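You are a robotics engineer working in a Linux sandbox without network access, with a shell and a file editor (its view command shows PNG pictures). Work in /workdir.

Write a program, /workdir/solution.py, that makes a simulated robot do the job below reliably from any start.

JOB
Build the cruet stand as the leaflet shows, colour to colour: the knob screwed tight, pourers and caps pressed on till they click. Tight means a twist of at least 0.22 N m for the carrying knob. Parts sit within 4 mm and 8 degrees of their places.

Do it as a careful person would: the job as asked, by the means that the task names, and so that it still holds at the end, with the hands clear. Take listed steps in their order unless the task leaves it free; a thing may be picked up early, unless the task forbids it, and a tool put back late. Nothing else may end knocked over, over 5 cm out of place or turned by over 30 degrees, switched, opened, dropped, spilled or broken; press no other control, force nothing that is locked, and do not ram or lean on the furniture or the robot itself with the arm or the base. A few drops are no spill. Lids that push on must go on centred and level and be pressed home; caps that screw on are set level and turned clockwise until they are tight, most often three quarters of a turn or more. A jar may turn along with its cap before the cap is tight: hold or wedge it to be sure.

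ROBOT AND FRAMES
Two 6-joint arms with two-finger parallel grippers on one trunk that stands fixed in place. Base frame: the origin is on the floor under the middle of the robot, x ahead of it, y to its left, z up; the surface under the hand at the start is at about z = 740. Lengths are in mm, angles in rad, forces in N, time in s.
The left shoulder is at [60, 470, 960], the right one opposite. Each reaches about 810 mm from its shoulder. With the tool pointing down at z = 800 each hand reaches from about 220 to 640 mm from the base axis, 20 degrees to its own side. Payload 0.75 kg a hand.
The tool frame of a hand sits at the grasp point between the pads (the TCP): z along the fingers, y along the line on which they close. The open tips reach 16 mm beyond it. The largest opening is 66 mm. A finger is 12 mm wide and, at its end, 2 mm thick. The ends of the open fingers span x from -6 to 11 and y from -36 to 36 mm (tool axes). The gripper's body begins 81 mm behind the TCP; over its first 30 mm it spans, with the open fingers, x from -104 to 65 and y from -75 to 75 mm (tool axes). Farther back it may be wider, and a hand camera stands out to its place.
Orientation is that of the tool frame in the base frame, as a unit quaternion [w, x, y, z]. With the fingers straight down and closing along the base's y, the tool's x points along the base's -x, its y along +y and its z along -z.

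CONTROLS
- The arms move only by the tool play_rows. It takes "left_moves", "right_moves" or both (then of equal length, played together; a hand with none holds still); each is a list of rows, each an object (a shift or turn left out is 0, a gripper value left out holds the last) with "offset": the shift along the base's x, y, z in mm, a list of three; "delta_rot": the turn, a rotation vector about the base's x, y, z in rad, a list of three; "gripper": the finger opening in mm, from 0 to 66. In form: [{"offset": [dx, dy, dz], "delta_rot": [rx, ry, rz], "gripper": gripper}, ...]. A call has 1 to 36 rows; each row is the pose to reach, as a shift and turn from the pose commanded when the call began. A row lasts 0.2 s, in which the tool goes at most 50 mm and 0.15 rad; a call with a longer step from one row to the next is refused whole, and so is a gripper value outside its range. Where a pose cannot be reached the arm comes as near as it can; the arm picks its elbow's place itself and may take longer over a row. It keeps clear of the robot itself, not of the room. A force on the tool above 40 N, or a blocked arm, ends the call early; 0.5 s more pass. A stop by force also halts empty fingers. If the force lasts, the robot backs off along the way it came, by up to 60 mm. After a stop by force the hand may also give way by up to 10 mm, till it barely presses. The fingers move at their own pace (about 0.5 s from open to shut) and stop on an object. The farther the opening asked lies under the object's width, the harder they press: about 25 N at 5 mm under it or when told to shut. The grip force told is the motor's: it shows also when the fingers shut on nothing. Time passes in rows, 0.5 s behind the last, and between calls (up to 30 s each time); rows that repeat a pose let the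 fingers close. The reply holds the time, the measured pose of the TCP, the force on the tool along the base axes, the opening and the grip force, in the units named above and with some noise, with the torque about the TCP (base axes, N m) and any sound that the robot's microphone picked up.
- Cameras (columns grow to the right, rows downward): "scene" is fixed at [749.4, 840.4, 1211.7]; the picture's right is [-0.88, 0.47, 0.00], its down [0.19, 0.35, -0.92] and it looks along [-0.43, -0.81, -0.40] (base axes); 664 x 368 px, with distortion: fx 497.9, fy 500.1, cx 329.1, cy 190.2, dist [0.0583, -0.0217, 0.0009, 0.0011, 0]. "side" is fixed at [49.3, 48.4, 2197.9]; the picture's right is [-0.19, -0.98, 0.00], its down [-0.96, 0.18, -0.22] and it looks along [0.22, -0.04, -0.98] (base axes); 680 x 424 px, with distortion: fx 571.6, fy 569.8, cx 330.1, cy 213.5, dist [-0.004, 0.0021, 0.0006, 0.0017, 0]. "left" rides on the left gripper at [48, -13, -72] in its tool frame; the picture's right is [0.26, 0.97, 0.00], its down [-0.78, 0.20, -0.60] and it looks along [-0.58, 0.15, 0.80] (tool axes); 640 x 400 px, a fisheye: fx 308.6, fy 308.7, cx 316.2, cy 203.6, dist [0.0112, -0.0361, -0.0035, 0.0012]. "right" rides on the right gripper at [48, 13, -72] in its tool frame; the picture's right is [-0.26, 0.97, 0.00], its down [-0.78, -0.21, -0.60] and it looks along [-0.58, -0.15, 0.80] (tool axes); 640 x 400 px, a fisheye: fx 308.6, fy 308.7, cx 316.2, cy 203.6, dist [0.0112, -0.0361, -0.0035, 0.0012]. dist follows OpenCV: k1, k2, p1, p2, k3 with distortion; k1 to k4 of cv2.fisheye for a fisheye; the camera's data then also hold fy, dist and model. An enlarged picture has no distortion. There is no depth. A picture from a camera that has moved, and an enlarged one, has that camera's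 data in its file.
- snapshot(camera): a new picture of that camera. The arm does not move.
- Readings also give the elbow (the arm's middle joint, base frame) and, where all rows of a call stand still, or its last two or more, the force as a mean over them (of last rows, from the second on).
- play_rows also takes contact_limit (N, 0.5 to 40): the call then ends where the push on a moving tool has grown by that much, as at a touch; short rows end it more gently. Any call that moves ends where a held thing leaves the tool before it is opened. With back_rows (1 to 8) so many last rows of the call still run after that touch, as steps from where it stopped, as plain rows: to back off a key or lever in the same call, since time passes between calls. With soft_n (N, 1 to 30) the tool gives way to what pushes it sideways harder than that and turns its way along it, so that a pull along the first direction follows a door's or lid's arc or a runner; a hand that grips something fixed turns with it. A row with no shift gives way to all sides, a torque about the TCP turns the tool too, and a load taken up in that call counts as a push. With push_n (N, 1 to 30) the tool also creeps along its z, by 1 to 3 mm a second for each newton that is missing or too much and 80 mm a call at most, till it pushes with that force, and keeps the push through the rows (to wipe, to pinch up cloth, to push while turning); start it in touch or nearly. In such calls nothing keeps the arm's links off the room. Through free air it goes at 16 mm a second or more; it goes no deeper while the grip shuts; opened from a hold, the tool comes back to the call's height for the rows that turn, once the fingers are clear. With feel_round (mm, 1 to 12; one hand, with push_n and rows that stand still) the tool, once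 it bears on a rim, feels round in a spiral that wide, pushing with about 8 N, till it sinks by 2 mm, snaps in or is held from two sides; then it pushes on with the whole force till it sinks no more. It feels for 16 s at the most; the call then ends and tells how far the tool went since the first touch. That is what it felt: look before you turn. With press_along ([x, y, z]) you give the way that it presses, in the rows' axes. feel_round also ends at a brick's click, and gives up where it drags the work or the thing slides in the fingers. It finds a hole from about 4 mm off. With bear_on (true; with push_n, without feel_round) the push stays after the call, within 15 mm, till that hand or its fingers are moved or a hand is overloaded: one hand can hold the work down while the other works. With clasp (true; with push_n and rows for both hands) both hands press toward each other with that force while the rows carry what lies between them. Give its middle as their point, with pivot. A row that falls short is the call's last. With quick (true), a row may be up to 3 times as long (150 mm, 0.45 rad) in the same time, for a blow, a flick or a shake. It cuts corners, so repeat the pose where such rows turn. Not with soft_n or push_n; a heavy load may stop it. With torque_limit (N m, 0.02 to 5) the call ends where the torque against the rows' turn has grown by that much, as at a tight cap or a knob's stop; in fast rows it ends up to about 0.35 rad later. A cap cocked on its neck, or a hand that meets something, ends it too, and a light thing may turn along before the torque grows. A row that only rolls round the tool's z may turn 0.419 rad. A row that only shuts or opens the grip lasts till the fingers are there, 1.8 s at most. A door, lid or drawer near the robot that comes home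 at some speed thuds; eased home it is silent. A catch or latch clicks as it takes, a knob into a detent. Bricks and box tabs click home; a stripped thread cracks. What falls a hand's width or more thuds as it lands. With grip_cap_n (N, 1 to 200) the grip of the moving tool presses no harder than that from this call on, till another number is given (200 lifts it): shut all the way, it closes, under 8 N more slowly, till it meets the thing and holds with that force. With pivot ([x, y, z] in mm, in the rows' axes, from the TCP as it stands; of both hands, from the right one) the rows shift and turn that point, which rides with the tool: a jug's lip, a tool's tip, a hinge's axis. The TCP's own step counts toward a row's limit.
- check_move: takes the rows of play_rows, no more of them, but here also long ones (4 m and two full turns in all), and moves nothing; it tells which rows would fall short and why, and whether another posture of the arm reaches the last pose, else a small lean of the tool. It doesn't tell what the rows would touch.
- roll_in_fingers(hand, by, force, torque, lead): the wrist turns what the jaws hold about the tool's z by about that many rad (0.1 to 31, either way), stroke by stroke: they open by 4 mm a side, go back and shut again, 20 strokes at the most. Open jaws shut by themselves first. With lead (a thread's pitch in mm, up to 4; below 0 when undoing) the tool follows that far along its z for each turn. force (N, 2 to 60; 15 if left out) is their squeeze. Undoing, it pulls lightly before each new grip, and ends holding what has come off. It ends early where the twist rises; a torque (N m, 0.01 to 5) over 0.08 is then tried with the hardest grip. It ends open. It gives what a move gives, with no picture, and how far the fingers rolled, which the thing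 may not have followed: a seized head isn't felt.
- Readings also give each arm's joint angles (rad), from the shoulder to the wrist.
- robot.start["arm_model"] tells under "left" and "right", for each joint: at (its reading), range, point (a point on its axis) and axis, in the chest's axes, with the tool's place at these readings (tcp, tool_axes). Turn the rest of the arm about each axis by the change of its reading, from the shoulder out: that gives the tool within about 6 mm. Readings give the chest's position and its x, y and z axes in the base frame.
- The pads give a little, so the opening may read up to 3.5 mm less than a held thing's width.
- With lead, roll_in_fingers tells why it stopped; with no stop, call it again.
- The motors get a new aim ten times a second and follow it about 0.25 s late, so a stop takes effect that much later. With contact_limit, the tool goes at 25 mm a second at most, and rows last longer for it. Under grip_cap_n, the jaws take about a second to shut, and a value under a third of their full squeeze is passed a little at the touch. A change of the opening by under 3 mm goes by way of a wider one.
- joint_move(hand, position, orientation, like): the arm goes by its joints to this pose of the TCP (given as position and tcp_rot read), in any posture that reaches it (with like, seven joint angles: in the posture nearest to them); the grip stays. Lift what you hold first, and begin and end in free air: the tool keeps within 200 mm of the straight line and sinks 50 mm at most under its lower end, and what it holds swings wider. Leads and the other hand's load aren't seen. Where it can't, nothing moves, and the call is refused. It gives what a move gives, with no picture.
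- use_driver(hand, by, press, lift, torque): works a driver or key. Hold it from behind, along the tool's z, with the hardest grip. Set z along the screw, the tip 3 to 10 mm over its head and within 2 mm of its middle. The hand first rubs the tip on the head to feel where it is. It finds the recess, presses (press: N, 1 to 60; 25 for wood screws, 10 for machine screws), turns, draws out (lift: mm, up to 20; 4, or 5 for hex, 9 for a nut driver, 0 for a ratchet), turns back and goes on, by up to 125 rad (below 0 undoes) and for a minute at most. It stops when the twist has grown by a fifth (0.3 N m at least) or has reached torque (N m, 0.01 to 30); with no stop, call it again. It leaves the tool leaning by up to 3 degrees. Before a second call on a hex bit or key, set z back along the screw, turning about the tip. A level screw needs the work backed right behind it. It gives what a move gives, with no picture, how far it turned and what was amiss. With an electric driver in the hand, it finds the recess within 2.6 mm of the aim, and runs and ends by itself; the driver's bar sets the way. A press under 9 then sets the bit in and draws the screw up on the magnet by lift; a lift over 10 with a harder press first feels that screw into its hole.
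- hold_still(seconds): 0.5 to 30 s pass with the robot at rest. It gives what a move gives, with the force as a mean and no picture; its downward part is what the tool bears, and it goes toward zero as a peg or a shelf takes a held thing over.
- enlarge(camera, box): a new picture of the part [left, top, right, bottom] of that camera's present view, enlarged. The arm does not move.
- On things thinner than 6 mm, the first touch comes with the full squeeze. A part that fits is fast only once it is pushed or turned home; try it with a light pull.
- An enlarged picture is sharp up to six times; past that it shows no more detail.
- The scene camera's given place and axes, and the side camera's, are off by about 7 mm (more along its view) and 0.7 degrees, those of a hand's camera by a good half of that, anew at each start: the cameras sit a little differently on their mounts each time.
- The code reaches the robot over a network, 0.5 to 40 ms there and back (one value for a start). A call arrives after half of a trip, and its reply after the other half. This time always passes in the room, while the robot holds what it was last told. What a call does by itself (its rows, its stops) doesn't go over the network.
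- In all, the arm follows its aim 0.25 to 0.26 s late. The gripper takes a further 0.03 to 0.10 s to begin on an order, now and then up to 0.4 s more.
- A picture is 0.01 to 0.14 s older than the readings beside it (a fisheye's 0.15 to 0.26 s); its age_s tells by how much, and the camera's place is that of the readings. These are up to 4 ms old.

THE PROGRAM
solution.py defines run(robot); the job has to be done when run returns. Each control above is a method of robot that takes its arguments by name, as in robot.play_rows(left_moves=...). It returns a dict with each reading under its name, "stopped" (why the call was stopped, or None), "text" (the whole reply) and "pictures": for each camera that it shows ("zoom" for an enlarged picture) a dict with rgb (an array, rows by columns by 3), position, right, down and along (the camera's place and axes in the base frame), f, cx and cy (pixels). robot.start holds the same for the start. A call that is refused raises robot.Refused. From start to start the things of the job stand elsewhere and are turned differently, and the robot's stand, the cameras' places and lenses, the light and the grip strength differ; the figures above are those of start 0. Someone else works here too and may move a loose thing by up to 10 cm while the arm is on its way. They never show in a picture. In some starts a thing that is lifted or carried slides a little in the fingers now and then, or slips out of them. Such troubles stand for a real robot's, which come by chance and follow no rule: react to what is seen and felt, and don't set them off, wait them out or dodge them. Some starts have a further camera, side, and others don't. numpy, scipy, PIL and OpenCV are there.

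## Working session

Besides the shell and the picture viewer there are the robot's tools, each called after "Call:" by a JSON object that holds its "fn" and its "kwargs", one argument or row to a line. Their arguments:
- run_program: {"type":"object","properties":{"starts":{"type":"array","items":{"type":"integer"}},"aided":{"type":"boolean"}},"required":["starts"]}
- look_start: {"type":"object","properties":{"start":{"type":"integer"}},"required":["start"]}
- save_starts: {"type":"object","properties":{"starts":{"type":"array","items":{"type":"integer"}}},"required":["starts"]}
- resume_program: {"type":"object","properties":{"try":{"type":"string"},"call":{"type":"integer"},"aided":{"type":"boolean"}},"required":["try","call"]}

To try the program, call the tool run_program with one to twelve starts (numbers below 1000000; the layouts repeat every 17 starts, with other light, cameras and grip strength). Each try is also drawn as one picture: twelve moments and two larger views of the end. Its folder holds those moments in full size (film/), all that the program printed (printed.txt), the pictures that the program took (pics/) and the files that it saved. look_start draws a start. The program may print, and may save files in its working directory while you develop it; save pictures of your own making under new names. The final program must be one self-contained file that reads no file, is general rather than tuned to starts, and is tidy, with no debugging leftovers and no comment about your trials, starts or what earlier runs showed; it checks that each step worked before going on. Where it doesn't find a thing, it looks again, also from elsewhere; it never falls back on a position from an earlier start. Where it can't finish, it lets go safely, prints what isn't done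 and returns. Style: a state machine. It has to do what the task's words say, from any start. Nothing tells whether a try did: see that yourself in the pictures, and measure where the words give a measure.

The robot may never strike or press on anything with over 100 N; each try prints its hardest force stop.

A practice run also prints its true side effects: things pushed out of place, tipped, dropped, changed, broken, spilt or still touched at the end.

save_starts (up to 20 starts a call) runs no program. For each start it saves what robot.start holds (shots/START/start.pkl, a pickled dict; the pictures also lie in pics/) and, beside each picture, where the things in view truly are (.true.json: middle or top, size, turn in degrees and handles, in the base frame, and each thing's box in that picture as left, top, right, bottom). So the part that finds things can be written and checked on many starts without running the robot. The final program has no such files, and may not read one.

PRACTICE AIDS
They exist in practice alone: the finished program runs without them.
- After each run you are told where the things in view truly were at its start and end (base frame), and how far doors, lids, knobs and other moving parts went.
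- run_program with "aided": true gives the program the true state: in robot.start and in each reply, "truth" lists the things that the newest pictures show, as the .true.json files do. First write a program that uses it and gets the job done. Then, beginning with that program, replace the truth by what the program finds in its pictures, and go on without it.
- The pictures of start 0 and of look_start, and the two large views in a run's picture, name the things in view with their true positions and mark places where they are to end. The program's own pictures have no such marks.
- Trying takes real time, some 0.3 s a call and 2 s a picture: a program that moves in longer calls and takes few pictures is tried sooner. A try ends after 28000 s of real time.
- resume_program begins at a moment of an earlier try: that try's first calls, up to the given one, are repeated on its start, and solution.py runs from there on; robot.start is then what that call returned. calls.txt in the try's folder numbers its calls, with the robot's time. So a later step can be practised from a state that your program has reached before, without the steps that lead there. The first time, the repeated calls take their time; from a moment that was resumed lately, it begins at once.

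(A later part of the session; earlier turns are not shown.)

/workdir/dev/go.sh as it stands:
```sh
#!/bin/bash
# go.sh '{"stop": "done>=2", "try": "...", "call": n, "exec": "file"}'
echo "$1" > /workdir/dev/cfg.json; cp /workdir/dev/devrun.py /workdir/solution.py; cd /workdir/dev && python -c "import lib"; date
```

```bash
cd /workdir && sed -n 340,670p src/h_job.py
```

```text
                    step.part.pose = None
            scene.find([scene.stand], evidence)
            if scene.stand.pose is None:
                raise Lost(scene.stand)
        self.follow_stand()
        loose = [step.part for step in self.steps if not step.begun and step.part is not self.arm.held]
        scene.find([part for part in loose if part.pose is None or not scene.confirm(part, evidence)], evidence)
        DEV.survey(self, views, None)  # DEV
        return State.CARRY if self.arm.held else State.CHOOSE

    def choose(self):
        """Take up the next step; but first fetch out what the built stand would shut in."""
        waiting = [step for step in self.steps if not step.done]
        if not waiting:
            return State.INSPECT
        if self.scene.stand.pose is None:
            raise Lost(self.scene.stand)
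        self.step, self.in_the_way = self.planner.next_step(self.steps, self.setbacks // 2)
        self.part = self.step.part
        missing = [step.part for step in waiting if step.part.pose is None]
        if self.part in missing or missing and len(waiting) == len(self.steps) and not self.searches:
            raise Lost(missing[0])
        return State.COME_BACK if self.step.begun else State.LOOK

    def look(self):
        """Look at the part from near by."""
        part, arm = self.part, self.nearest_arm(self.part.middle)
        probes = apply(part.pose, part.skin[::1 + len(part.skin) // 20])
        stance = self.planner.viewpoint(arm, part.middle, probes, (220, 280, 340),
                                        lambda sight: 1 - abs(abs(sight @ part.axis) - 0.75))
        self.go_alone(arm, stance.tool, OPEN)
        self.views = [self.rig.close_up(arm, part.middle, part.radius + 25)]
        starts = look_alikes(part) if part.kind == "cruet" and part.axis[2] < 0.5 else [part.pose]
        self.fit_part({part: STANDING if part.axis[2] > 0.9999 else LYING}, self.views, starts)
        self.expect(part, part.match)
        if part.kind == "cap":
            pose = right_way_round(part, self.views[0], self.scene.others(part) + self.scene.trays)
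            if pose is None:
                raise Setback(f"the ends of the {part} cannot be told apart from here")
            part.pose = pose
        return State.REACH

    def reach(self):
        """Plan the grip, bring the hand over the part and look at it once more."""
        part = self.part
        self.pick, self.move = self.planner.transfer(self.step, self.in_the_way)
        self.arm = arm = self.pick.arm
        DEV.log("pick", DEV.desc(self.pick), self.move is self.step)  # DEV
        self.go_alone(arm, shifted(self.pick.tool, 28 * UP), self.pick.width + PICK_OPENING)
        pads = apply(inverse(part.pose) @ self.pick.tool, PAD)
        self.views.append(self.rig.close_up(arm, part.middle, part.radius + 15))
        shifts = self.fit_part({part: LOOSE / 4}, self.views, [part.pose])
        self.expect(part, part.view_matches[-1])
        part.pose = shifted(part.pose, -shifts[-1])
        self.pick.tool = shifted(self.pick.tool, apply(part.pose, pads) - apply(self.pick.tool, PAD))
        return State.GRASP

    def grasp(self):
        """Take the part; one that lies flat is pinched with the fingertips on the table."""
        self.rig.heard.clear()
        self.close_on_part(shifted(self.pick.tool, -(FLOOR_GAP + 1.2) * self.scene.lies_flat(self.part) * UP))
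        self.lift(self.arm, 25)
        return State.CARRY if self.move is self.step else State.SET_DOWN

    def set_down(self):
        """Put the part down where it can be picked up better."""
        self.place = self.planner.picking(self.part, self.move.goal, self.hold(), self.planner.space())
        if self.move is self.step or not self.place:
            self.place, self.move = self.planner.putting_down(self.part, self.hold())
        self.go_alone(self.arm, self.tool_for(36))
        self.rig.slide(self.arm, self.tool_for(22))
        self.lower_to(-12, 8, self.touch_force())
        return State.RELEASE

    def carry(self):
        """Bring the part over its place."""
        step = self.step
        self.move, self.place = step, self.planner.placing(step, self.hold(), self.planner.space())
        DEV.log("place", DEV.desc(self.place))  # DEV
        if not self.place:
            raise Awry(f"the {self.part} cannot be put on as it is held")
        self.watch(self.tool_for(step.entry + 12))
        self.travel(self.arm, self.tool_for(step.entry + 26))
        return State.ALIGN

    def align(self):
        """Square the part up over its place."""
        arm, step = self.arm, self.step
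        grip = arm.grip
        self.measure()
        self.expect(step.base, step.base.match)
        if norm(arm.grip[:3, 3] - grip[:3, 3]) > 6 or angle_between(arm.grip[:3, 2], grip[:3, 2]) > 0.15:
            self.setbacks += 0.25
            return State.CARRY if self.setbacks < MOST_SETBACKS else State.GIVE_UP
        self.rig.slide(arm, self.tool_for(step.entry + 16))
        self.lower_to(step.entry + 9)
        self.measure()
        return State.INSERT

    def insert(self):
        """Lower the part into its place. Where it catches, look, lift it a little and try again."""
        step, kind = self.step, self.part.kind
        last = {"pourer": State.PRESS, "cap": State.PRESS, "knob": State.START_THREAD}.get(kind, State.RELEASE)
        gates = [step.entry] + [NECK_TOP - step.spot[2, 3]] * (kind == "guard")
        for gate in gates:
            if self.height() > gate + 12:
                self.rig.slide(self.arm, self.tool_for(gate + 9))
            for attempt in itertools.count(1):
                self.lower_to(gate - 7)
                self.measure()
                DEV.log("gate", gate, attempt, self.miss())  # DEV
                if self.height() < gate - 3.5 and norm(self.miss()[:2]) < 3.5:
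                    break
                if attempt == 4:
                    raise (Awry if kind == "cap" else Setback)(f"the {self.part} does not go in")
                self.lift(self.arm, gate + 10 - self.height())
                self.rig.slide(self.arm, self.tool_for(gate + 13))
        if last is State.RELEASE:
            drop = self.place.lift
            if self.height() > drop + 12:
                self.rig.slide(self.arm, self.tool_for(drop + 5))
            self.lower_to(drop if drop > 2 else -1, 14)
        return last

    def press(self):
        """Press until the part clicks, a little harder at each new attempt."""
        rig, arm = self.rig, self.arm
        if not arm.held:
            rig.heard.clear()
            self.close_on_part(shifted(self.place.tool, -self.miss()))
        for force in np.arange(5, 12 + 3 * min(self.setbacks, 2), 3):
            if not rig.clicked():
                rig.slide(arm, self.tool_for(max(0, self.height() - 2)), wrench=push(force))
                DEV.log("press", force, self.miss(), rig.reply[arm.name + "_force"])  # DEV
        return State.RELEASE

    def start_thread(self):
        """Set the knob on the thread and, bearing on it lightly, give it one stroke."""
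        self.lower_to(0, 8)
        self.step.begun = True
        back, forth = self.stroke(self.tool_for(self.height()))
        self.rig.glide(self.arm, [back[::-1]], wrench=push(2))
        self.rig.glide(self.arm, [back + forth], wrench=push(3), torque_limit=SEATED_TWIST)
        return State.RELEASE

    def screw(self):
        """Turn the knob clockwise, stroke by stroke, until it resists near the end of its thread."""
        rig, arm, height = self.rig, self.arm, self.height()
        back, forth = self.stroke(self.place.tool)
        rig.slide(arm, self.place.tool)
        lead = len(back + forth) * SWEEP_STEP / (2 * np.pi) * PITCH
        for left in np.arange(max(height, 0), -2, -lead):
            self.hold_afresh(back + forth, 0)
            try:
                rig.glide(arm, [back + forth], torque_limit=SEATED_TWIST)
            except Resisted:
                if left < NEARLY_HOME:
                    return State.TIGHTEN
            DEV.log("stroke", len(back + forth) * 4, self.miss(), rig.reply[arm.name + "_moment"][2])  # DEV
        if height < NEARLY_HOME:
            return State.TIGHTEN
        self.hold_afresh(back + forth, len(back))
        return State.RELEASE

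    def tighten(self):
        """One hand may slip before the knob is tight, so both twist it, until they feel that it is."""
        rig, opening = self.rig, self.pick.width + STROKE_OPENING
        self.let_go()
        self.park_both()
        strokes = self.planner.twisting(self.step)
        for arm, stroke in strokes.items():
            DEV.log("twister", DEV.desc(Stance(0, arm, arm.fk(stroke[0]))))  # DEV
            self.travel(arm, shifted(arm.fk(stroke[0]), 60 * UP), opening)
            rig.slide(arm, arm.fk(stroke[0]))
        backward = {arm: stroke[::-1] for arm, stroke in strokes.items()}
        idle, loaded, twist = [rig.twist(strokes)], [], 0
        while len(loaded) < 3 and twist < AMPLE_TWIST:
            idle.append(-rig.twist(backward))
            try:
                rig.set_fingers(0, *strokes)
                loaded.append(rig.twist(strokes))
            finally:
                rig.set_fingers(opening, *strokes)
            twist = max(loaded) - max(idle)
            DEV.log("twists", twist, np.round(idle, 2).tolist(), np.round(loaded, 2).tolist())  # DEV
        self.park_both()
        if twist < TIGHT_TWIST:
            raise Setback("the knob is not tight yet")
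        print(f"The knob has taken a twist of {twist:.2f} N m.")
        self.step.fastened = True
        return State.COME_BACK

    def release(self):
        self.let_go()
        self.part.pose = self.move.goal
        self.lift(self.arm, 30)
        if self.move is not self.step:
            return State.CHOOSE
        self.step.begun = True
        if self.part.kind != "knob":
            self.step.fastened = self.part.kind not in PRESSED or self.rig.clicked()
        return State.CHECK if self.step.fastened else State.COME_BACK

    def come_back(self):
        """Bring a hand over a part that is on its place, to fasten it or to look at it again."""
        step, planner = self.step, self.planner
        self.setbacks += 1
        if self.setbacks > MOST_SETBACKS:
            return State.GIVE_UP
        plan = planner.screwing if self.part.kind == "knob" else planner.pressing
        self.follow_stand()
        stance = plan(step)
        self.move, self.arm, strokes = step, stance.arm, []
        if self.part.kind == "knob":
            strokes = sum(planner.sweep(stance, step.goal[:3, 3], planner.space([self.part])), [])
        self.watch(shifted(stance.tool, 28 * UP), strokes)
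        self.pick = self.place = plan(step, [self.arm])
        DEV.log("back", DEV.desc(self.place))  # DEV
        self.travel(self.arm, shifted(self.place.tool, 28 * UP), self.pick.width + STROKE_OPENING)
        return State.CHECK

    def check(self):
        """See that the part sits in its place."""
        part, step = self.part, self.step
        stuck = [shifted(step.goal, rise * UP) for rise in np.arange(0, min(step.entry, 45) + 1, 6)]
        before = step.goal[:3, 3]
        self.fit_at_place(self.both_views(), stuck[:2], stuck[2:])
        self.place.tool = shifted(self.place.tool, step.goal[:3, 3] - before)
        DEV.log("checked", self.miss(), np.degrees(angle_between(part.axis, UP)))  # DEV
        self.expect(part, part.match)
        off, most_height = part.middle - part.at(step.goal).middle, 3.2 if step.fastened else step.entry - 3.5
        if norm(off[:2]) > 3.2 or abs(off[2]) > most_height or angle_between(part.axis, UP) > 0.12:
            raise Setback(f"the {part} does not sit in its place")
        if not step.fastened:
            return State.SCREW if part.kind == "knob" else State.PRESS
        print(f"The {part} is in its place.")
        step.done, self.setbacks, self.searches, self.doubts = True, 0, 0, 0
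        self.planner.shunned.clear()
        self.follow_stand()
        return State.CHOOSE

    def inspect(self):
        """With the hands clear, look the finished stand over from both sides."""
        rig, planner, stand = self.rig, self.planner, self.scene.stand
        topmost = [step for step in self.steps if step.part.kind in ("knob", "pourer", "cap")]
        probes, focus = np.array([step.part.middle for step in topmost]), stand.foot + 120 * UP
        for arm in (self.arm, rig.other(self.arm)):
            stance = planner.viewpoint(arm, focus, probes, (270, 330), lambda sight: 1, planner.other_limbs(arm))
            self.travel(arm, stance.tool, OPEN)
        views = [rig.close_up(arm, focus, 120) for arm in rig.arms]
        logged = [body.pose for body in [stand] + [step.part for step in topmost]]  # DEV
        spreads = {stand: FIXED, **{step.part: IN_HAND for step in topmost}}
        fit(spreads, views, self.scene.others(*spreads), 4, 0.6)
        DEV.look("inspect", views, list(spreads), self.scene.others(*spreads), None, logged)  # DEV
        self.inspections += 1
        for step in topmost if self.inspections < 3 else ():
            step.done = step.part.match > SEEN and norm(step.goal[:3, 3] - step.part.foot) < 3.5
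        self.follow_stand()
        return State.END if all(step.done for step in topmost) else State.CHOOSE

    def recover(self):
        """Get clear, and decide where to take the work up again."""
        arm, part, step = self.arm, self.part, self.step
        self.setbacks += 1
        if self.setbacks > MOST_SETBACKS:
            return State.GIVE_UP
        if not self.steps:
            return State.SURVEY
        self.planner.shun_last_sight()
        if self.interrupted is State.GRASP:
            self.planner.failed_grips.append(self.pick.tool)
        if arm.held:
            return State.RECOVER_HOLD
        lost = self.trouble.body if isinstance(self.trouble, Lost) else None
        if arm.grip_force > 5:
            self.let_go()
        if step and step.begun and not step.done and lost is not self.scene.stand:
            self.doubts += 1
            holds_fast = part.kind == "knob" or step.fastened and part.kind in PRESSED
            if self.doubts < 2 or holds_fast and not lost:
                return State.CHOOSE
            step.begun, step.fastened, self.doubts = False, False, 0
        return State.SEARCH if lost or int(self.setbacks) % 3 == 0 else State.CHOOSE

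    def recover_hold(self):
        """Decide what to do with the part that the hand had when something went wrong."""
        arm, part = self.arm, self.part
        if self.step.begun or self.rig.clicked():
            return State.RELEASE
        if arm.opening < 3:
            self.let_go()
            part.pose = frame(np.r_[part.foot[:2], TABLE_Z])
            return State.SEARCH
        if arm.slipped:
            self.feel_hold()
        elif self.interrupted is State.SET_DOWN and isinstance(self.trouble, Stopped) and norm(self.miss()) < 60:
            return State.RELEASE
        self.lift(arm, 25)
        if isinstance(self.trouble, Lost):
            return State.SEARCH
        well_held = any(abs(self.pick.width - width) < 3 for _, width in GRIPS[part.kind])
        if well_held and not self.in_the_way and not isinstance(self.trouble, Awry) and int(self.setbacks) % 3:
            return State.CARRY
        return State.SET_DOWN

    def give_up(self):
        """Put down what is held, take the hands away and say what is left."""
        if self.arm.slipped:
            self.feel_hold()
        if self.arm.held:
            with suppress(Setback):
                self.set_down()
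            with suppress(Setback):
                self.let_go()
        if self.steps:
            with suppress(Setback):
                self.park_both()
        left = ", ".join(str(step.part) for step in self.steps if not step.done) or "the last look"
        print(f"Not done: {left if self.steps else 'the whole job'} ({self.trouble}).")
        return State.END


def run(robot):
    Job(robot).run()
```

```bash
cd /workdir && grep -n "def find_leaflet" -A45 src/e_find.py
```

```text
219:def find_leaflet(views, points):
220-    """The leaflet's easel, from the points that were matched on its face and from its outline."""
221-    points = points[(points[:, 0] > 550) & (points[:, 0] < 950) & (abs(points[:, 2] - 890) < 135)]
222-    best = []
223-    for yaw in np.arange(-0.7, 0.7, 0.01):
224-        local = (points - TABLE_Z * UP) @ rot_z(yaw)
225-        foot = local[:, 0] - local[:, 2] * np.tan(np.radians(30))
226-        near = abs(foot - foot[:, None]) < 3
227-        members = near[near.sum(1).argmax()]
228-        if members.sum() > len(best):
229-            best = local[members]
230-            middle = np.percentile(best[:, 1], [2, 98]).mean()
231-            pose = frame(rot_z(yaw) @ [foot[members].mean(), middle, TABLE_Z], rot_z(yaw))
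232-    face = [Block([(z * np.tan(np.radians(30)) + x, y, z) for x in (-0.5, 0) for y in (-210, 210) for z in (6, 264)])]
233-    views = best_views(views, Body(face, pose), [], 5)
234-    boards = [Body(face, pose @ frame([0, y, 0])) for y in range(-72, 73, 12)]
235-    for board in boards:
236-        fit({board: np.array([3, 10, 1, 0.002, 0.002, 0.05])}, views, [], 9, 0.3)
237-    easel = [(x, y, z) for x, z in ((-2, 0), (153, 268), (190, 0)) for y in (-212, 212)]
238-    return Body([Block(easel)], max(boards, key=lambda board: board.match).pose)
239-
240-
```

```bash
cd /workdir/runs/030_start302 && head -3 calls.txt | cut -c1-200; grep -n "left the tool" calls.txt | cut -c1-250; sed -n 205,250p calls.txt | cut -c1-170; ls pics | sed -n 130,175p | tr '\n' ' '
```

```text
1 1.6 s joint_move
2 3.3 s joint_move
3 4.7 s joint_move
205 256.0 s enlarge
206 257.4 s play_rows
207 258.3 s play_rows
208 259.3 s play_rows
209 260.8 s play_rows
210 262.4 s play_rows
211 263.4 s hold_still
212 263.4 s enlarge
213 263.5 s enlarge
214 271.7 s play_rows
215 272.7 s hold_still
216 272.7 s enlarge
217 276.6 s play_rows
218 277.6 s hold_still
219 277.6 s enlarge
220 279.1 s play_rows
221 280.1 s play_rows
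222 281.0 s play_rows
223 281.9 s play_rows
224 283.6 s play_rows
225 285.1 s play_rows
226 287.0 s play_rows
227 288.0 s hold_still
228 288.0 s enlarge
229 290.5 s play_rows
230 291.2 s joint_move
231 292.0 s joint_move
232 292.9 s play_rows
233 294.1 s play_rows
234 297.2 s play_rows
235 300.8 s play_rows
236 302.8 s play_rows
237 303.8 s hold_still
238 303.8 s enlarge
239 306.0 s play_rows
240 307.0 s hold_still
241 307.1 s enlarge
242 309.2 s play_rows
243 310.3 s hold_still
244 310.3 s enlarge
245 312.9 s play_rows
246 313.9 s hold_still
247 313.9 s enlarge
248 316.1 s play_rows
249 317.2 s hold_still
250 317.2 s enlarge
242_zoom.png 245_zoom.json 245_zoom.png 249_zoom.json 249_zoom.png 258_zoom.json 258_zoom.png 269_zoom.json 269_zoom.png 273_zoom.json 273_zoom.png 276_zoom.json 276_zoom.png 279_zoom.json 279_zoom.png 282_zoom.json 282_zoom.png 285_zoom.json 285_zoom.png 289_zoom.json 289_zoom.png 292_zoom.json 292_zoom.png 295_zoom.json 295_zoom.png 298_zoom.json 298_zoom.png 301_zoom.json 301_zoom.png 304_zoom.json 304_zoom.png 308_zoom.json 308_zoom.png 311_zoom.json 311_zoom.png 315_zoom.json 315_zoom.png 318_zoom.json 318_zoom.png 321_zoom.json 321_zoom.png 325_zoom.json 325_zoom.png 328_zoom.json 328_zoom.png 331_zoom.json 
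```

```bash
cd /workdir && cat dev/m.py; ls runs/030_start302/pics | grep png | sed -n 55,125p | tr '\n' ' '; P=runs/030_start302/pics; python dev/m.py 400 4 $P/242_zoom.png $P/245_zoom.png $P/249_zoom.png $P/258_zoom.png runs/030_start302/film/05_307s.png runs/030_start302/film/11_1303s.png
```

```text
import sys,cv2,numpy as np
size=int(sys.argv[1]); cols=int(sys.argv[2]); T=[]
for f in sys.argv[3:]:
    im=cv2.imread(f)
    for t in np.hsplit(im,im.shape[1]//im.shape[0]):
        t=cv2.resize(t,(size,size),interpolation=cv2.INTER_AREA); cv2.putText(t,f.split('/')[-1][:-4],(4,14),0,.5,(255,255,255),1); T.append(t)
T+=[T[0]*0]*(-len(T)%cols)
cv2.imwrite('/workdir/dev/a.png',np.vstack([np.hstack(T[i:i+cols]) for i in range(0,len(T),cols)]))
201_zoom.png 204_zoom.png 214_zoom.png 217_zoom.png 218_zoom.png 224_zoom.png 225_zoom.png 232_zoom.png 233_zoom.png 241_zoom.png 242_zoom.png 245_zoom.png 249_zoom.png 258_zoom.png 269_zoom.png 273_zoom.png 276_zoom.png 279_zoom.png 282_zoom.png 285_zoom.png 289_zoom.png 292_zoom.png 295_zoom.png 298_zoom.png 301_zoom.png 304_zoom.png 308_zoom.png 311_zoom.png 315_zoom.png 318_zoom.png 321_zoom.png 325_zoom.png 328_zoom.png 331_zoom.png 334_zoom.png 337_zoom.png 340_zoom.png 344_zoom.png 347_zoom.png 350_zoom.png 353_zoom.png 356_zoom.png 361_zoom.png 364_zoom.png 374_zoom.png 377_zoom.png 380_zoom.png 383_zoom.png 386_zoom.png 389_zoom.png 393_zoom.png 396_zoom.png 399_zoom.png 402_zoom.png 405_zoom.png 408_zoom.png 411_zoom.png 414_zoom.png 419_zoom.png 422_zoom.png 425_zoom.png 428_zoom.png 431_zoom.png 434_zoom.png 437_zoom.png 440_zoom.png 444_zoom.png 447_zoom.png 450_zoom.png 453_zoom.png 456_zoom.png 
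```

```bash
cd /workdir && P=runs/030_start302/pics; python dev/m.py 400 4 $P/245_zoom.png $P/249_zoom.png $P/258_zoom.png $P/361_zoom.png $P/364_zoom.png $P/356_zoom.png $P/414_zoom.png $P/419_zoom.png
```

```text
(no output)
```

View /workdir/dev/a.png

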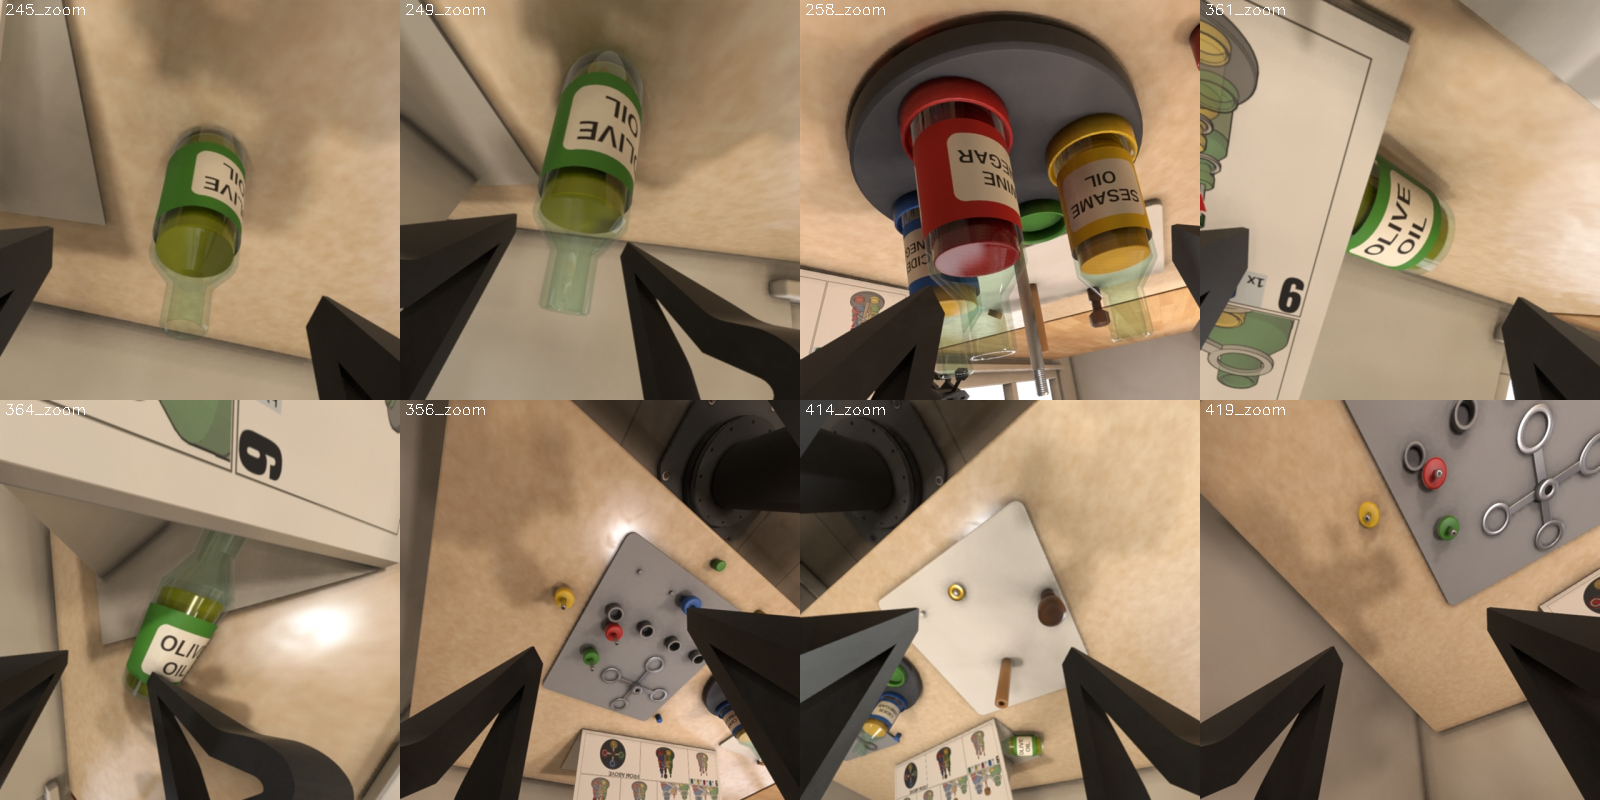

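```bash
cd /workdir && dev/go.sh '{}' && cat dev/devrun.py && cat dev/offl.py && cat dev/sum.sh && df -h /workdir | tail -1
```

```text
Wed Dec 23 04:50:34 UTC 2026
"""solution.py for development: runs src/ with logging, checkpoints and resume."""
import os; os.environ['OMP_NUM_THREADS']=os.environ['OPENBLAS_NUM_THREADS']='1'
import sys; sys.path.insert(0,'/workdir/dev')
import lib, traceback, json
from lib import *
np.set_printoptions(precision=1)
class Counter:
    def __init__(s,robot,n): s.r=robot; s.n=n; s.start=robot.start; s.Refused=robot.Refused; s.clock=robot.start.get('clock',0)
    def __getattr__(s,name):
        def f(**k):
            s.n+=1; t=time.time(); r=getattr(s.r,name)(**k); DEV.spent[name]=DEV.spent.get(name,0)+np.array([1,time.time()-t]); s.clock=r.get('clock',s.clock); s.last=name
            if r.get('truth'): DEV.truth.update({t['name']:t for t in r['truth']})
            odd=[l for l in r['text'].split('\n') if l and not l.startswith(('left','right','chest','clock','stops so far'))]
            if name!='enlarge' and (odd or r['stopped']): DEV.log('!!',name,odd)
            return r
        return f
class DEV:
    truth={}; k=0; cfg={}; spent={}; moves=[]; asked=None
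    def motion(arm,rows): DEV.moves.append(dict(n=DEV.c.n,t=DEV.c.clock,arm=arm.name,aim=arm.aim.copy(),q=arm.q.copy(),way=arm.way.copy(),held=arm.held and arm.held.kind,asked=DEV.asked,rows=rows,state=DEV.now,f=DEV.job.rig.reply[arm.name+'_force'],m=DEV.job.rig.reply[arm.name+'_moment'])); DEV.asked=None
    def log(*a): print(f'{DEV.c.n:4d} {DEV.c.clock:6.1f}',*[round(float(x),2) if isinstance(x,(float,np.floating)) else x for x in a],file=DEV.out,flush=True)
    def desc(st):
        if not st: return 'NONE'
        z=st.tool[:3,2]; return f"{st.arm.name[0]}{st.cost:.1f} l{np.degrees(np.arccos(-z[2]))*(1 if st.tool[2,0]<0 else -1):.0f} h{np.degrees(np.arctan2(z[1],z[0])):.0f} w{st.width:.0f}"
    def state(job):
        DEV.now=job.state.name; DEV.job=job; pickle.dump((job.rig.arms,DEV.moves),open('moves.pkl','wb')) if DEV.now in('CHOOSE','RECOVER') else 0
        DEV.log('==',job.state.name,getattr(job,'part',''),f'real {time.time()-DEV.t0:.0f}')
        if job.state.name in ('CHOOSE','CARRY','ALIGN','PRESS','SCREW','SEARCH','REACH','INSPECT','RECOVER'):
            r,job.rig.robot=job.rig.robot,None
            os.makedirs('ck',exist_ok=True); pickle.dump(job,open(f'ck/{DEV.c.n}.pkl','wb')); job.rig.robot=r
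        if job.state.name=='CHOOSE' and DEV.cfg.get('only'): job.steps=[st for st in job.steps if eval(DEV.cfg['only'],dict(k=st.part.kind,c=st.part.colour))]
        if DEV.cfg.get('stop') and eval(DEV.cfg['stop'],dict(job=job,s=job.state.name,n=DEV.c.n,done=sum(s.done for s in getattr(job,'steps',[])))): raise KeyboardInterrupt
    def survey(job,views,points):
        DEV.log('calib',calibrate.dbg,' '.join(f'{p.kind[:3]}{p.match:.2f}' if p.pose is not None else f'NO {p}' for p in job.scene.parts))
        pickle.dump((job.rig.arms,views,dict(DEV.truth),points),open(f'survey{DEV.c.n}.pkl','wb'))
    def look(tag,views,bodies,screens,shifts,before):
        tag=tag or ('measure' if DEV.now in('ALIGN','INSERT') else DEV.now.lower())
        os.makedirs('look',exist_ok=True); sh=np.zeros((len(views),3)) if shifts is None else shifts
        DEV.log(tag,*[f'| {b} m{b.match:.2f}{"".join(f"/{x:.2f}" for x in b.view_matches) if len(views)>1 else ""} d{b.middle-b.at(p).middle} t{np.degrees(angle_between(b.axis,UP)):.1f}' for b,p in zip(bodies,before)],'' if shifts is None else f'| link {shifts[-1]-shifts[0]}')
        cv2.imwrite(f'look/{DEV.c.n:04d}_{tag}.jpg',np.hstack([overlay(v,bodies,screens,s) for v,s in zip(views,sh)]),[cv2.IMWRITE_JPEG_QUALITY,88])
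        pickle.dump((views,bodies,before,screens,sh),open(f'look/{DEV.c.n:04d}_{tag}.pkl','wb'))
lib.DEV=DEV
def run(robot):
    cfg=json.load(open('/workdir/dev/cfg.json')); DEV.cfg=cfg=dict(cfg,**cfg.get(os.getcwd().split('start')[-1],{})); DEV.out=open('log.txt','w'); DEV.t0=time.time()
    if robot.start.get('clock',1)>0:
        job=pickle.load(open(f"/workdir/runs/{cfg['try']}/ck/{cfg['call']}.pkl",'rb')); job.rig.robot=DEV.c=Counter(robot,cfg['call'])
        q=[a.q for a in job.rig.arms]; job.rig.call('hold_still',seconds=.5); DEV.log('resumed',[norm(a.q-x) for a,x in zip(job.rig.arms,q)])
    else: DEV.c=Counter(robot,0); job=Job(DEV.c)
    try:
        if cfg.get('exec'): exec(open(cfg['exec']).read(),dict(globals(),job=job,rig=job.rig))
        job.run()
    except KeyboardInterrupt: DEV.log('STOP')
    except Exception: DEV.log('CRASH',traceback.format_exc())
    DEV.log('END real',time.time()-DEV.t0,'cpu',time.process_time(),DEV.spent)
from lib import *
def load(s):
    arms,V,T,X=pickle.load(open(f'sv/{s}.pkl','rb')); S=pickle.load(open(f'sv/scene{s}.pkl','rb'))
    if not hasattr(S,'table'): S.table=S.fixtures.pop(1)
    rig=Rig.__new__(Rig); rig.arms=arms
    for a in arms: a.q=posture(a,PARKED); a.opening=66
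    return rig,S
def desc(st):
    if not st: return 'NONE'
    z=st.tool[:3,2]; return f"{st.arm.name[0]}{st.cost:.1f} l{np.degrees(np.arccos(-z[2]))*(1 if st.tool[2,0]<0 else -1):.0f} h{np.degrees(np.arctan2(z[1],z[0])):.0f} w{st.width:.0f}"
#!/bin/bash
# short summary of the newest run (or run number $1)
cd /workdir; n=${1:-$(ls runs | tail -1 | cut -c1-3)}; date
for d in runs/${n}_*; do s=${d##*start}; echo "## $d L$((s%17)) placed $(grep -c 'in its place\.' $d/printed.txt)"; grep -E "SETBACK|!!|Error|CRASH|END real|GIVE_UP" $d/log.txt | grep -vE "'heard: snap'\]|torque grew" | cut -c1-${2:-150} | head -${3:-14}; done
/dev/vda        252G   29G   53G  36% /
```

Call:
{"fn": "run_program", "kwargs": {
  "starts": [302,304,308],
  "aided": true
}}

```text
start 302: the program ran to its end; ended at 1279 s after 910 calls; force stops 0; side effects: none; picture: runs/031_start302/film.png
truly, at the start (base frame, mm): cruet stand middle [428.0, 30.0, 823.0], turned -91.0 degrees; olive oil cruet middle [753.0, 280.0, 802.0], turned 51.0 degrees; sesame oil cruet middle [580.0, 85.0, 802.0], turned -58.0 degrees; wine vinegar cruet middle [594.0, 459.0, 802.0], turned 171.0 degrees; cider vinegar cruet middle [586.0, -17.0, 802.0], turned -13.0 degrees; beech column middle [516.0, 295.0, 799.0], turned -90.0 degrees; neck guard middle [534.0, -200.0, 756.0], turned -90.0 degrees; beech collar middle [626.0, 386.0, 752.0], turned 57.0 degrees; brass washer middle [371.0, 295.0, 757.0], turned -90.0 degrees; carrying knob middle [442.0, 407.0, 782.0], turned -128.0 degrees; green pourer middle [502.0, -322.0, 776.0], turned -32.0 degrees; yellow pourer middle [436.0, -401.0, 768.0], turned -179.0 degrees; red pourer middle [445.0, -314.0, 776.0], turned 62.0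 degrees; blue pourer middle [354.0, -237.0, 776.0], turned 82.0 degrees; green dust cap middle [293.0, -232.0, 749.0], turned 107.0 degrees; yellow dust cap middle [309.0, -102.0, 749.0], turned 99.0 degrees
truly, at the end (base frame, mm): cruet stand middle [428.0, 30.0, 823.0], turned -91.0 degrees; olive oil cruet middle [428.0, 90.0, 820.0], turned -41.0 degrees; sesame oil cruet middle [368.0, 30.0, 820.0], turned -24.0 degrees; wine vinegar cruet middle [427.0, -29.0, 820.0], turned 105.0 degrees; cider vinegar cruet middle [487.0, 30.0, 820.0], turned 19.0 degrees; beech column middle [428.0, 30.0, 809.0], turned 134.0 degrees; neck guard middle [428.0, 30.0, 869.0], turned -1.0 degrees; beech collar middle [428.0, 30.0, 883.0], turned 35.0 degrees; brass washer middle [428.0, 30.0, 890.0], turned 165.0 degrees; carrying knob middle [428.0, 30.0, 925.0], turned 76.0 degrees; green pourer middle [428.0, 90.0, 895.0], turned -136.0 degrees; yellow pourer middle [368.0, 30.0, 895.0], turned 119.0 degrees; red pourer middle [427.0, -29.0, 895.0], turned -73.0 degrees; blue pourer middle [487.0, 30.0, 895.0], turned -124.0 degrees; green dust cap middle [428.0, 90.0, 920.0], turned -128.0 degrees; yellow dust cap middle [368.0, 30.0, 920.0], turned 111.0 degrees
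The red cruet is in its place.
The blue cruet is in its place.
The yellow cruet is in its place.
The green cruet is in its place.
The column is in its place.
The guard is in its place.
The collar is in its place.
The washer is in its place.
The knob has taken a twist of 0.34 N m.
The knob is in its place.
The green pourer is in its place.
The blue pourer is in its place.
The yellow pourer is in its place.
The red pourer is in its place.
The green cap is in its place.
The blue cap is in its place.
The yellow cap is in its place.
The red cap is in its place.

start 304: the program ran to its end; ended at 1489 s after 1075 calls; force stops 0; side effects: none; picture: runs/031_start304/film.png
truly, at the start (base frame, mm): cruet stand middle [502.0, 12.0, 823.0], turned -88.0 degrees; olive oil cruet middle [499.0, 349.0, 810.0], turned 171.0 degrees; sesame oil cruet middle [398.0, 176.0, 810.0], turned 25.0 degrees; wine vinegar cruet middle [707.0, 358.0, 764.0], turned -92.0 degrees; cider vinegar cruet middle [531.0, 179.0, 810.0], turned -90.0 degrees; beech column middle [516.0, 295.0, 799.0], turned -90.0 degrees; neck guard middle [534.0, -200.0, 756.0], turned -90.0 degrees; beech collar middle [406.0, 421.0, 754.0], turned -65.0 degrees; brass washer middle [371.0, 295.0, 757.0], turned -90.0 degrees; carrying knob middle [424.0, 322.0, 782.0], turned -143.0 degrees; green pourer middle [456.0, -408.0, 768.0], turned 2.0 degrees; yellow pourer middle [335.0, 14.0, 768.0], turned -175.0 degrees; red pourer middle [298.0, -284.0, 768.0], turned -88.0 degrees; blue pourer middle [325.0, 61.0, 768.0], turned -33.0 degrees; green dust cap middle [330.0, -233.0, 757.0], turned -45.0 degrees; yellow dust cap middle [341.0, -165.0, 757.0], turned 150.0 degrees
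truly, at the end (base frame, mm): cruet stand middle [502.0, 11.0, 823.0], turned -89.0 degrees; olive oil cruet middle [501.0, 72.0, 820.0], turned -171.0 degrees; sesame oil cruet middle [441.0, 11.0, 820.0], turned 76.0 degrees; wine vinegar cruet middle [502.0, -49.0, 820.0], turned 16.0 degrees; cider vinegar cruet middle [562.0, 11.0, 820.0], turned 129.0 degrees; beech column middle [501.0, 11.0, 809.0], turned -85.0 degrees; neck guard middle [501.0, 11.0, 869.0], turned 0.0 degrees; beech collar middle [502.0, 11.0, 883.0], turned 0.0 degrees; brass washer middle [502.0, 11.0, 890.0], turned 127.0 degrees; carrying knob middle [502.0, 11.0, 925.0], turned -104.0 degrees; green pourer middle [501.0, 72.0, 895.0], turned -131.0 degrees; yellow pourer middle [441.0, 11.0, 895.0], turned 132.0 degrees; red pourer middle [502.0, -49.0, 895.0], turned 139.0 degrees; blue pourer middle [562.0, 11.0, 895.0], turned 10.0 degrees; green dust cap middle [501.0, 72.0, 920.0], turned 86.0 degrees; yellow dust cap middle [441.0, 11.0, 920.0], turned 104.0 degrees
The red cruet is in its place.
The blue cruet is in its place.
The yellow cruet is in its place.
Setback: the green cruet cannot be made out in the fingers
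Setback: the green cruet cannot be made out in the fingers
Setback: the green cruet cannot be made out in the fingers
Setback: the green cruet is not to be seen
The green cruet is in its place.
The column is in its place.
The guard is in its place.
The collar is in its place.
The washer is in its place.
The knob has taken a twist of 0.35 N m.
The knob is in its place.
The green pourer is in its place.
The blue pourer is in its place.
The yellow pourer is in its place.
The red pourer is in its place.
The green cap is in its place.
The blue cap is in its place.
The yellow cap is in its place.
The red cap is in its place.

start 308: the program ran to its end; ended at 1396 s after 1021 calls; force stops 0; side effects: none; picture: runs/031_start308/film.png
truly, at the start (base frame, mm): cruet stand middle [447.0, -52.0, 823.0], turned 88.0 degrees; olive oil cruet middle [367.0, 405.0, 764.0], turned 5.0 degrees; sesame oil cruet middle [490.0, 101.0, 810.0], turned 89.0 degrees; wine vinegar cruet middle [700.0, 312.0, 764.0], turned -90.0 degrees; cider vinegar cruet middle [547.0, 251.0, 810.0], turned 82.0 degrees; beech column middle [516.0, 195.0, 799.0], turned -90.0 degrees; neck guard middle [505.0, -326.0, 756.0], turned -2.0 degrees; beech collar middle [600.0, 158.0, 754.0], turned 97.0 degrees; brass washer middle [371.0, 195.0, 757.0], turned -90.0 degrees; carrying knob middle [596.0, -13.0, 774.0], turned 148.0 degrees; green pourer middle [365.0, -377.0, 776.0], turned 175.0 degrees; yellow pourer middle [295.0, -140.0, 768.0], turned -138.0 degrees; red pourer middle [283.0, -303.0, 768.0], turned 32.0 degrees; blue pourer middle [405.0, -500.0, 768.0], turned 164.0 degrees; green dust cap middle [317.0, -495.0, 749.0], turned 85.0 degrees;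 yellow dust cap middle [555.0, -490.0, 749.0], turned -3.0 degrees
truly, at the end (base frame, mm): cruet stand middle [446.0, -53.0, 823.0], turned 87.0 degrees; olive oil cruet middle [442.0, -113.0, 820.0], turned -151.0 degrees; sesame oil cruet middle [507.0, -57.0, 820.0], turned -16.0 degrees; wine vinegar cruet middle [449.0, 7.0, 820.0], turned 137.0 degrees; cider vinegar cruet middle [387.0, -49.0, 820.0], turned 102.0 degrees; beech column middle [446.0, -53.0, 809.0], turned -93.0 degrees; neck guard middle [446.0, -53.0, 869.0], turned -3.0 degrees; beech collar middle [446.0, -52.0, 883.0], turned 114.0 degrees; brass washer middle [446.0, -52.0, 890.0], turned -5.0 degrees; carrying knob middle [446.0, -53.0, 925.0], turned 118.0 degrees; green pourer middle [442.0, -113.0, 895.0], turned 133.0 degrees; yellow pourer middle [507.0, -57.0, 895.0], turned 174.0 degrees; red pourer middle [449.0, 7.0, 895.0], turned 132.0 degrees; blue pourer middle [387.0, -49.0, 895.0], turned 97.0 degrees; green dust cap middle [442.0, -113.0, 920.0], turned 131.0 degrees; yellow dust cap middle [507.0, -57.0, 920.0], turned 11.0 degrees
The green cruet is in its place.
The yellow cruet is in its place.
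The blue cruet is in its place.
The red cruet is in its place.
The column is in its place.
The guard is in its place.
The collar is in its place.
The washer is in its place.
The knob has taken a twist of 0.80 N m.
The knob is in its place.
The red pourer is in its place.
The yellow pourer is in its place.
The blue pourer is in its place.
The green pourer is in its place.
Setback: the red cap is not to be seen
The red cap is in its place.
The yellow cap is in its place.
The blue cap is in its place.
The green cap is in its place.
```

```bash
cd /workdir && grep -n "green cruet" runs/031_start304/log.txt | head -5 | cut -c1-120; awk '/== LOOK green cruet/{f=1} f{print} /== LOOK column/{exit}' runs/031_start304/log.txt | grep -v "lower\|grasp miss" | cut -c1-210 | head -60; grep -E "twist|TIGHTEN|stroke" runs/031_start308/log.txt | cut -c1-150
```

```text
133: 240  310.6 == LOOK green cruet real 531
134: 243  316.4 look | green cruet m0.57 d[-0.4  0.1  0.2] t0.1 | link [0. 0. 0.]
135: 243  316.4 == REACH green cruet real 539
137: 246  322.1 reach | green cruet m0.60/0.57/0.62 d[0.2 0.  0.1] t0.1 | link [-0.3 -0.1  0.1]
138: 246  322.1 == GRASP green cruet real 546
 240  310.6 == LOOK green cruet real 531
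 243  316.4 look | green cruet m0.57 d[-0.4  0.1  0.2] t0.1 | link [0. 0. 0.]
 243  316.4 == REACH green cruet real 539
 243  316.4 pick l0.8 l20 h-80 w48 True
 246  322.1 reach | green cruet m0.60/0.57/0.62 d[0.2 0.  0.1] t0.1 | link [-0.3 -0.1  0.1]
 246  322.1 == GRASP green cruet real 546
 250  327.3 closed 47.4 33.1 48
 251  329.3 == CARRY green cruet real 556
 251  329.3 place l0.7 l20 h-45 w48
 251  329.3 watch r-0.8 l54 h80 w0
 254  331.9 stand | stand m0.70 d[-0.1  0.7  0.4] t0.2 
 255  336.3 == ALIGN green cruet real 567
 258  337.3 measure | green cruet m0.24/0.26/0.20 d[ -2.4  -2.5 -34.4] t9.4 | stand m0.56/0.42/0.73 d[-0.2 -1.  -0. ] t0.2 | link [-0.1  0.1 -1.1]
 258  337.3 SETBACK the green cruet cannot be made out in the fingers
 258  337.3 == RECOVER green cruet real 574
 258  337.3 == RECOVER_HOLD green cruet real 574
 259  341.2 == CARRY green cruet real 580
 259  341.2 place l0.7 l20 h-45 w48
 259  341.2 watch r-0.6 l26 h80 w0
 262  344.9 stand | stand m0.77 d[-0.   0.7  0.9] t0.0 
 263  346.2 == ALIGN green cruet real 590
 266  347.3 measure | green cruet m0.25/0.28/0.16 d[ 5.9 -5.2 -1.1] t62.8 | stand m0.52/0.33/0.83 d[ 0.  -0.1 -0. ] t0.1 | link [ 0.  -0.2 -0.6]
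 266  347.3 SETBACK the green cruet cannot be made out in the fingers
 266  347.3 == RECOVER green cruet real 596
 266  347.3 == RECOVER_HOLD green cruet real 596
 267  351.2 == CARRY green cruet real 602
 267  351.2 place l0.7 l20 h-46 w48
 267  351.2 watch r-0.5 l43 h20 w0
 270  356.3 stand | stand m0.74 d[ 0.2 -0.1  0. ] t0.1 
 271  357.6 == ALIGN green cruet real 615
 274  358.6 measure | green cruet m0.13/0.15/0.10 d[-1.3  1.6 -9.6] t4.7 | stand m0.50/0.38/0.61 d[-0.  -0.1 -0. ] t0.0 | link [-0.1 -0.2 -0.5]
 274  358.6 SETBACK the green cruet cannot be made out in the fingers
 274  358.6 == RECOVER green cruet real 622
 274  358.6 == RECOVER_HOLD green cruet real 622
 275  362.6 == SET_DOWN green cruet real 627
 280  368.9 == RELEASE green cruet real 641
 283  372.6 == CHOOSE green cruet real 648
 283  372.6 == LOOK green cruet real 649
 286  376.4 look | green cruet m0.15 d[-0.1 -0.7 -0.4] t0.1 | link [0. 0. 0.]
 286  376.4 SETBACK the green cruet is not to be seen
 286  376.4 == RECOVER green cruet real 654
 286  376.4 == SEARCH green cruet real 654
 374  478.6 calib (np.float64(0.21742214025577572), 844) sta0.50 cru0.54 cru0.67 cru0.63 cru0.71 col0.85 kno0.74 pou0.88 pou0.89 pou0.91 pou0.75 gua0.90 col0.87 was0.77 cap0.92 cap0.89 cap0.91 cap0.93
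 374  478.6 == CHOOSE green cruet real 795
 374  478.6 == LOOK green cruet real 796
 377  495.1 look | green cruet m0.65 d[ 0.6 -0.7 -1. ] t89.3 | link [0. 0. 0.]
 377  495.1 == REACH green cruet real 810
 377  495.1 pick l1.6 l2 h42 w48 True
 380  499.8 reach | green cruet m0.63/0.64/0.60 d[-0.4  0.7 -0.2] t89.5 | link [ 0.6 -1.1 -1.1]
 380  499.8 == GRASP green cruet real 818
 385  505.9 closed 47.4 33.1 48
 386  507.5 == CARRY green cruet real 832
 386  507.5 place l1.3 l90 h-59 w48
 386  507.5 watch r-0.6 l26 h40 w0
 389  512.1 stand | stand m0.77 d[0.1 0.4 0. ] t0.1 
 390  519.0 == ALIGN green cruet real 855
 393  520.0 measure | green cruet m0.59/0.59/0.57 d[-0.9  0.6  0.7] t0.7 | stand m0.70/0.55/0.75 d[ 0.1 -0.3  0. ] t0.1 | link [ 0.4 -0.2  0.1]
 400  525.8 measure | green cruet m0.50/0.49/0.49 d[ 0.4  0.3 -0. ] t0.3 | stand m0.69/0.61/0.72 d[ 0.2  0.2 -0. ] t0.1 | link [ 0.1 -0.7  0.6]
 400  525.8 == INSERT green cruet real 874
 407  532.4 measure | green cruet m0.59/0.60/0.54 d[-0.7  0.2 -0. ] t1.6 | stand m0.67/0.61/0.69 d[-0.4  0.5  0. ] t0.2 | link [0.2 0.1 0.3]
 517  652.4 stroke 168 [ 0.4 -0.3  0.7] 0.15
 521  667.7 stroke 168 [ 0.1 -0.1  0.5] 0.19
 525  681.1 stroke 168 [ 0.4 -0.5  0.3] 0.24
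 529  695.9 stroke 168 [ 0.2 -0.4  0.5] 0.21
 533  710.1 stroke 168 [ 0.2 -0.3  0.4] 0.22
 537  724.7 stroke 168 [ 0.1 -0.3  0.4] 0.19
 541  739.2 stroke 168 [-0.1 -0.4  0.9] 0.21
 545  754.3 stroke 168 [ 0.  -0.3  0.7] 0.16
 549  768.4 stroke 168 [ 0.1 -0.3  0.2] 0.21
 553  783.0 stroke 168 [ 0.4 -0.2  0.5] 0.23
 557  799.0 stroke 168 [-0.2 -0.2  0.2] 0.22
 561  814.0 stroke 168 [ 0.  -0.3  0.5] 0.19
 567  829.6 == TIGHTEN knob real 1496
 571  839.4 twister r0.0 l70 h106 w0
 573  846.4 twister l0.0 l48 h-62 w0
 576  853.8 twist ('left_force', [-10.6, 11.0, 0.1]) ('left_moment', [-0.03, -0.11, 0.12]) ('left_opening', 49.6) ('left_gripper_force', 0.0) ('right_
 577  855.5 twist ('left_force', [12.2, -12.2, -1.2]) ('left_moment', [0.12, 0.11, -0.13]) ('left_opening', 49.6) ('left_gripper_force', 0.0) ('right_
 579  858.3 twist ('left_force', [-12.9, 10.9, -0.7]) ('left_moment', [0.04, -0.21, 0.45]) ('left_opening', 32.7) ('left_gripper_force', 32.8) ('right
 580  860.3 twists 0.3 [0.37, 0.41] [0.71]
 581  862.0 twist ('left_force', [12.5, -12.0, -2.0]) ('left_moment', [0.15, 0.14, -0.05]) ('left_opening', 49.5) ('left_gripper_force', 0.0) ('right_
 583  865.4 twist ('left_force', [-9.9, 7.6, 0.1]) ('left_moment', [-0.18, 0.04, 0.26]) ('left_opening', 32.9) ('left_gripper_force', 33.0) ('right_fo
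 584  866.9 twists 0.33 [0.37, 0.41, 0.31] [0.71, 0.74]
 585  868.7 twist ('left_force', [11.3, -12.0, -1.4]) ('left_moment', [0.12, 0.12, -0.11]) ('left_opening', 49.5) ('left_gripper_force', 0.0) ('right_
 587  871.5 twist ('left_force', [-13.9, 10.9, -0.3]) ('left_moment', [0.02, -0.22, 0.69]) ('left_opening', 32.8) ('left_gripper_force', 32.9) ('right
 588  873.5 twists 0.8 [0.37, 0.41, 0.31, 0.39] [0.71, 0.74, 1.22]
```

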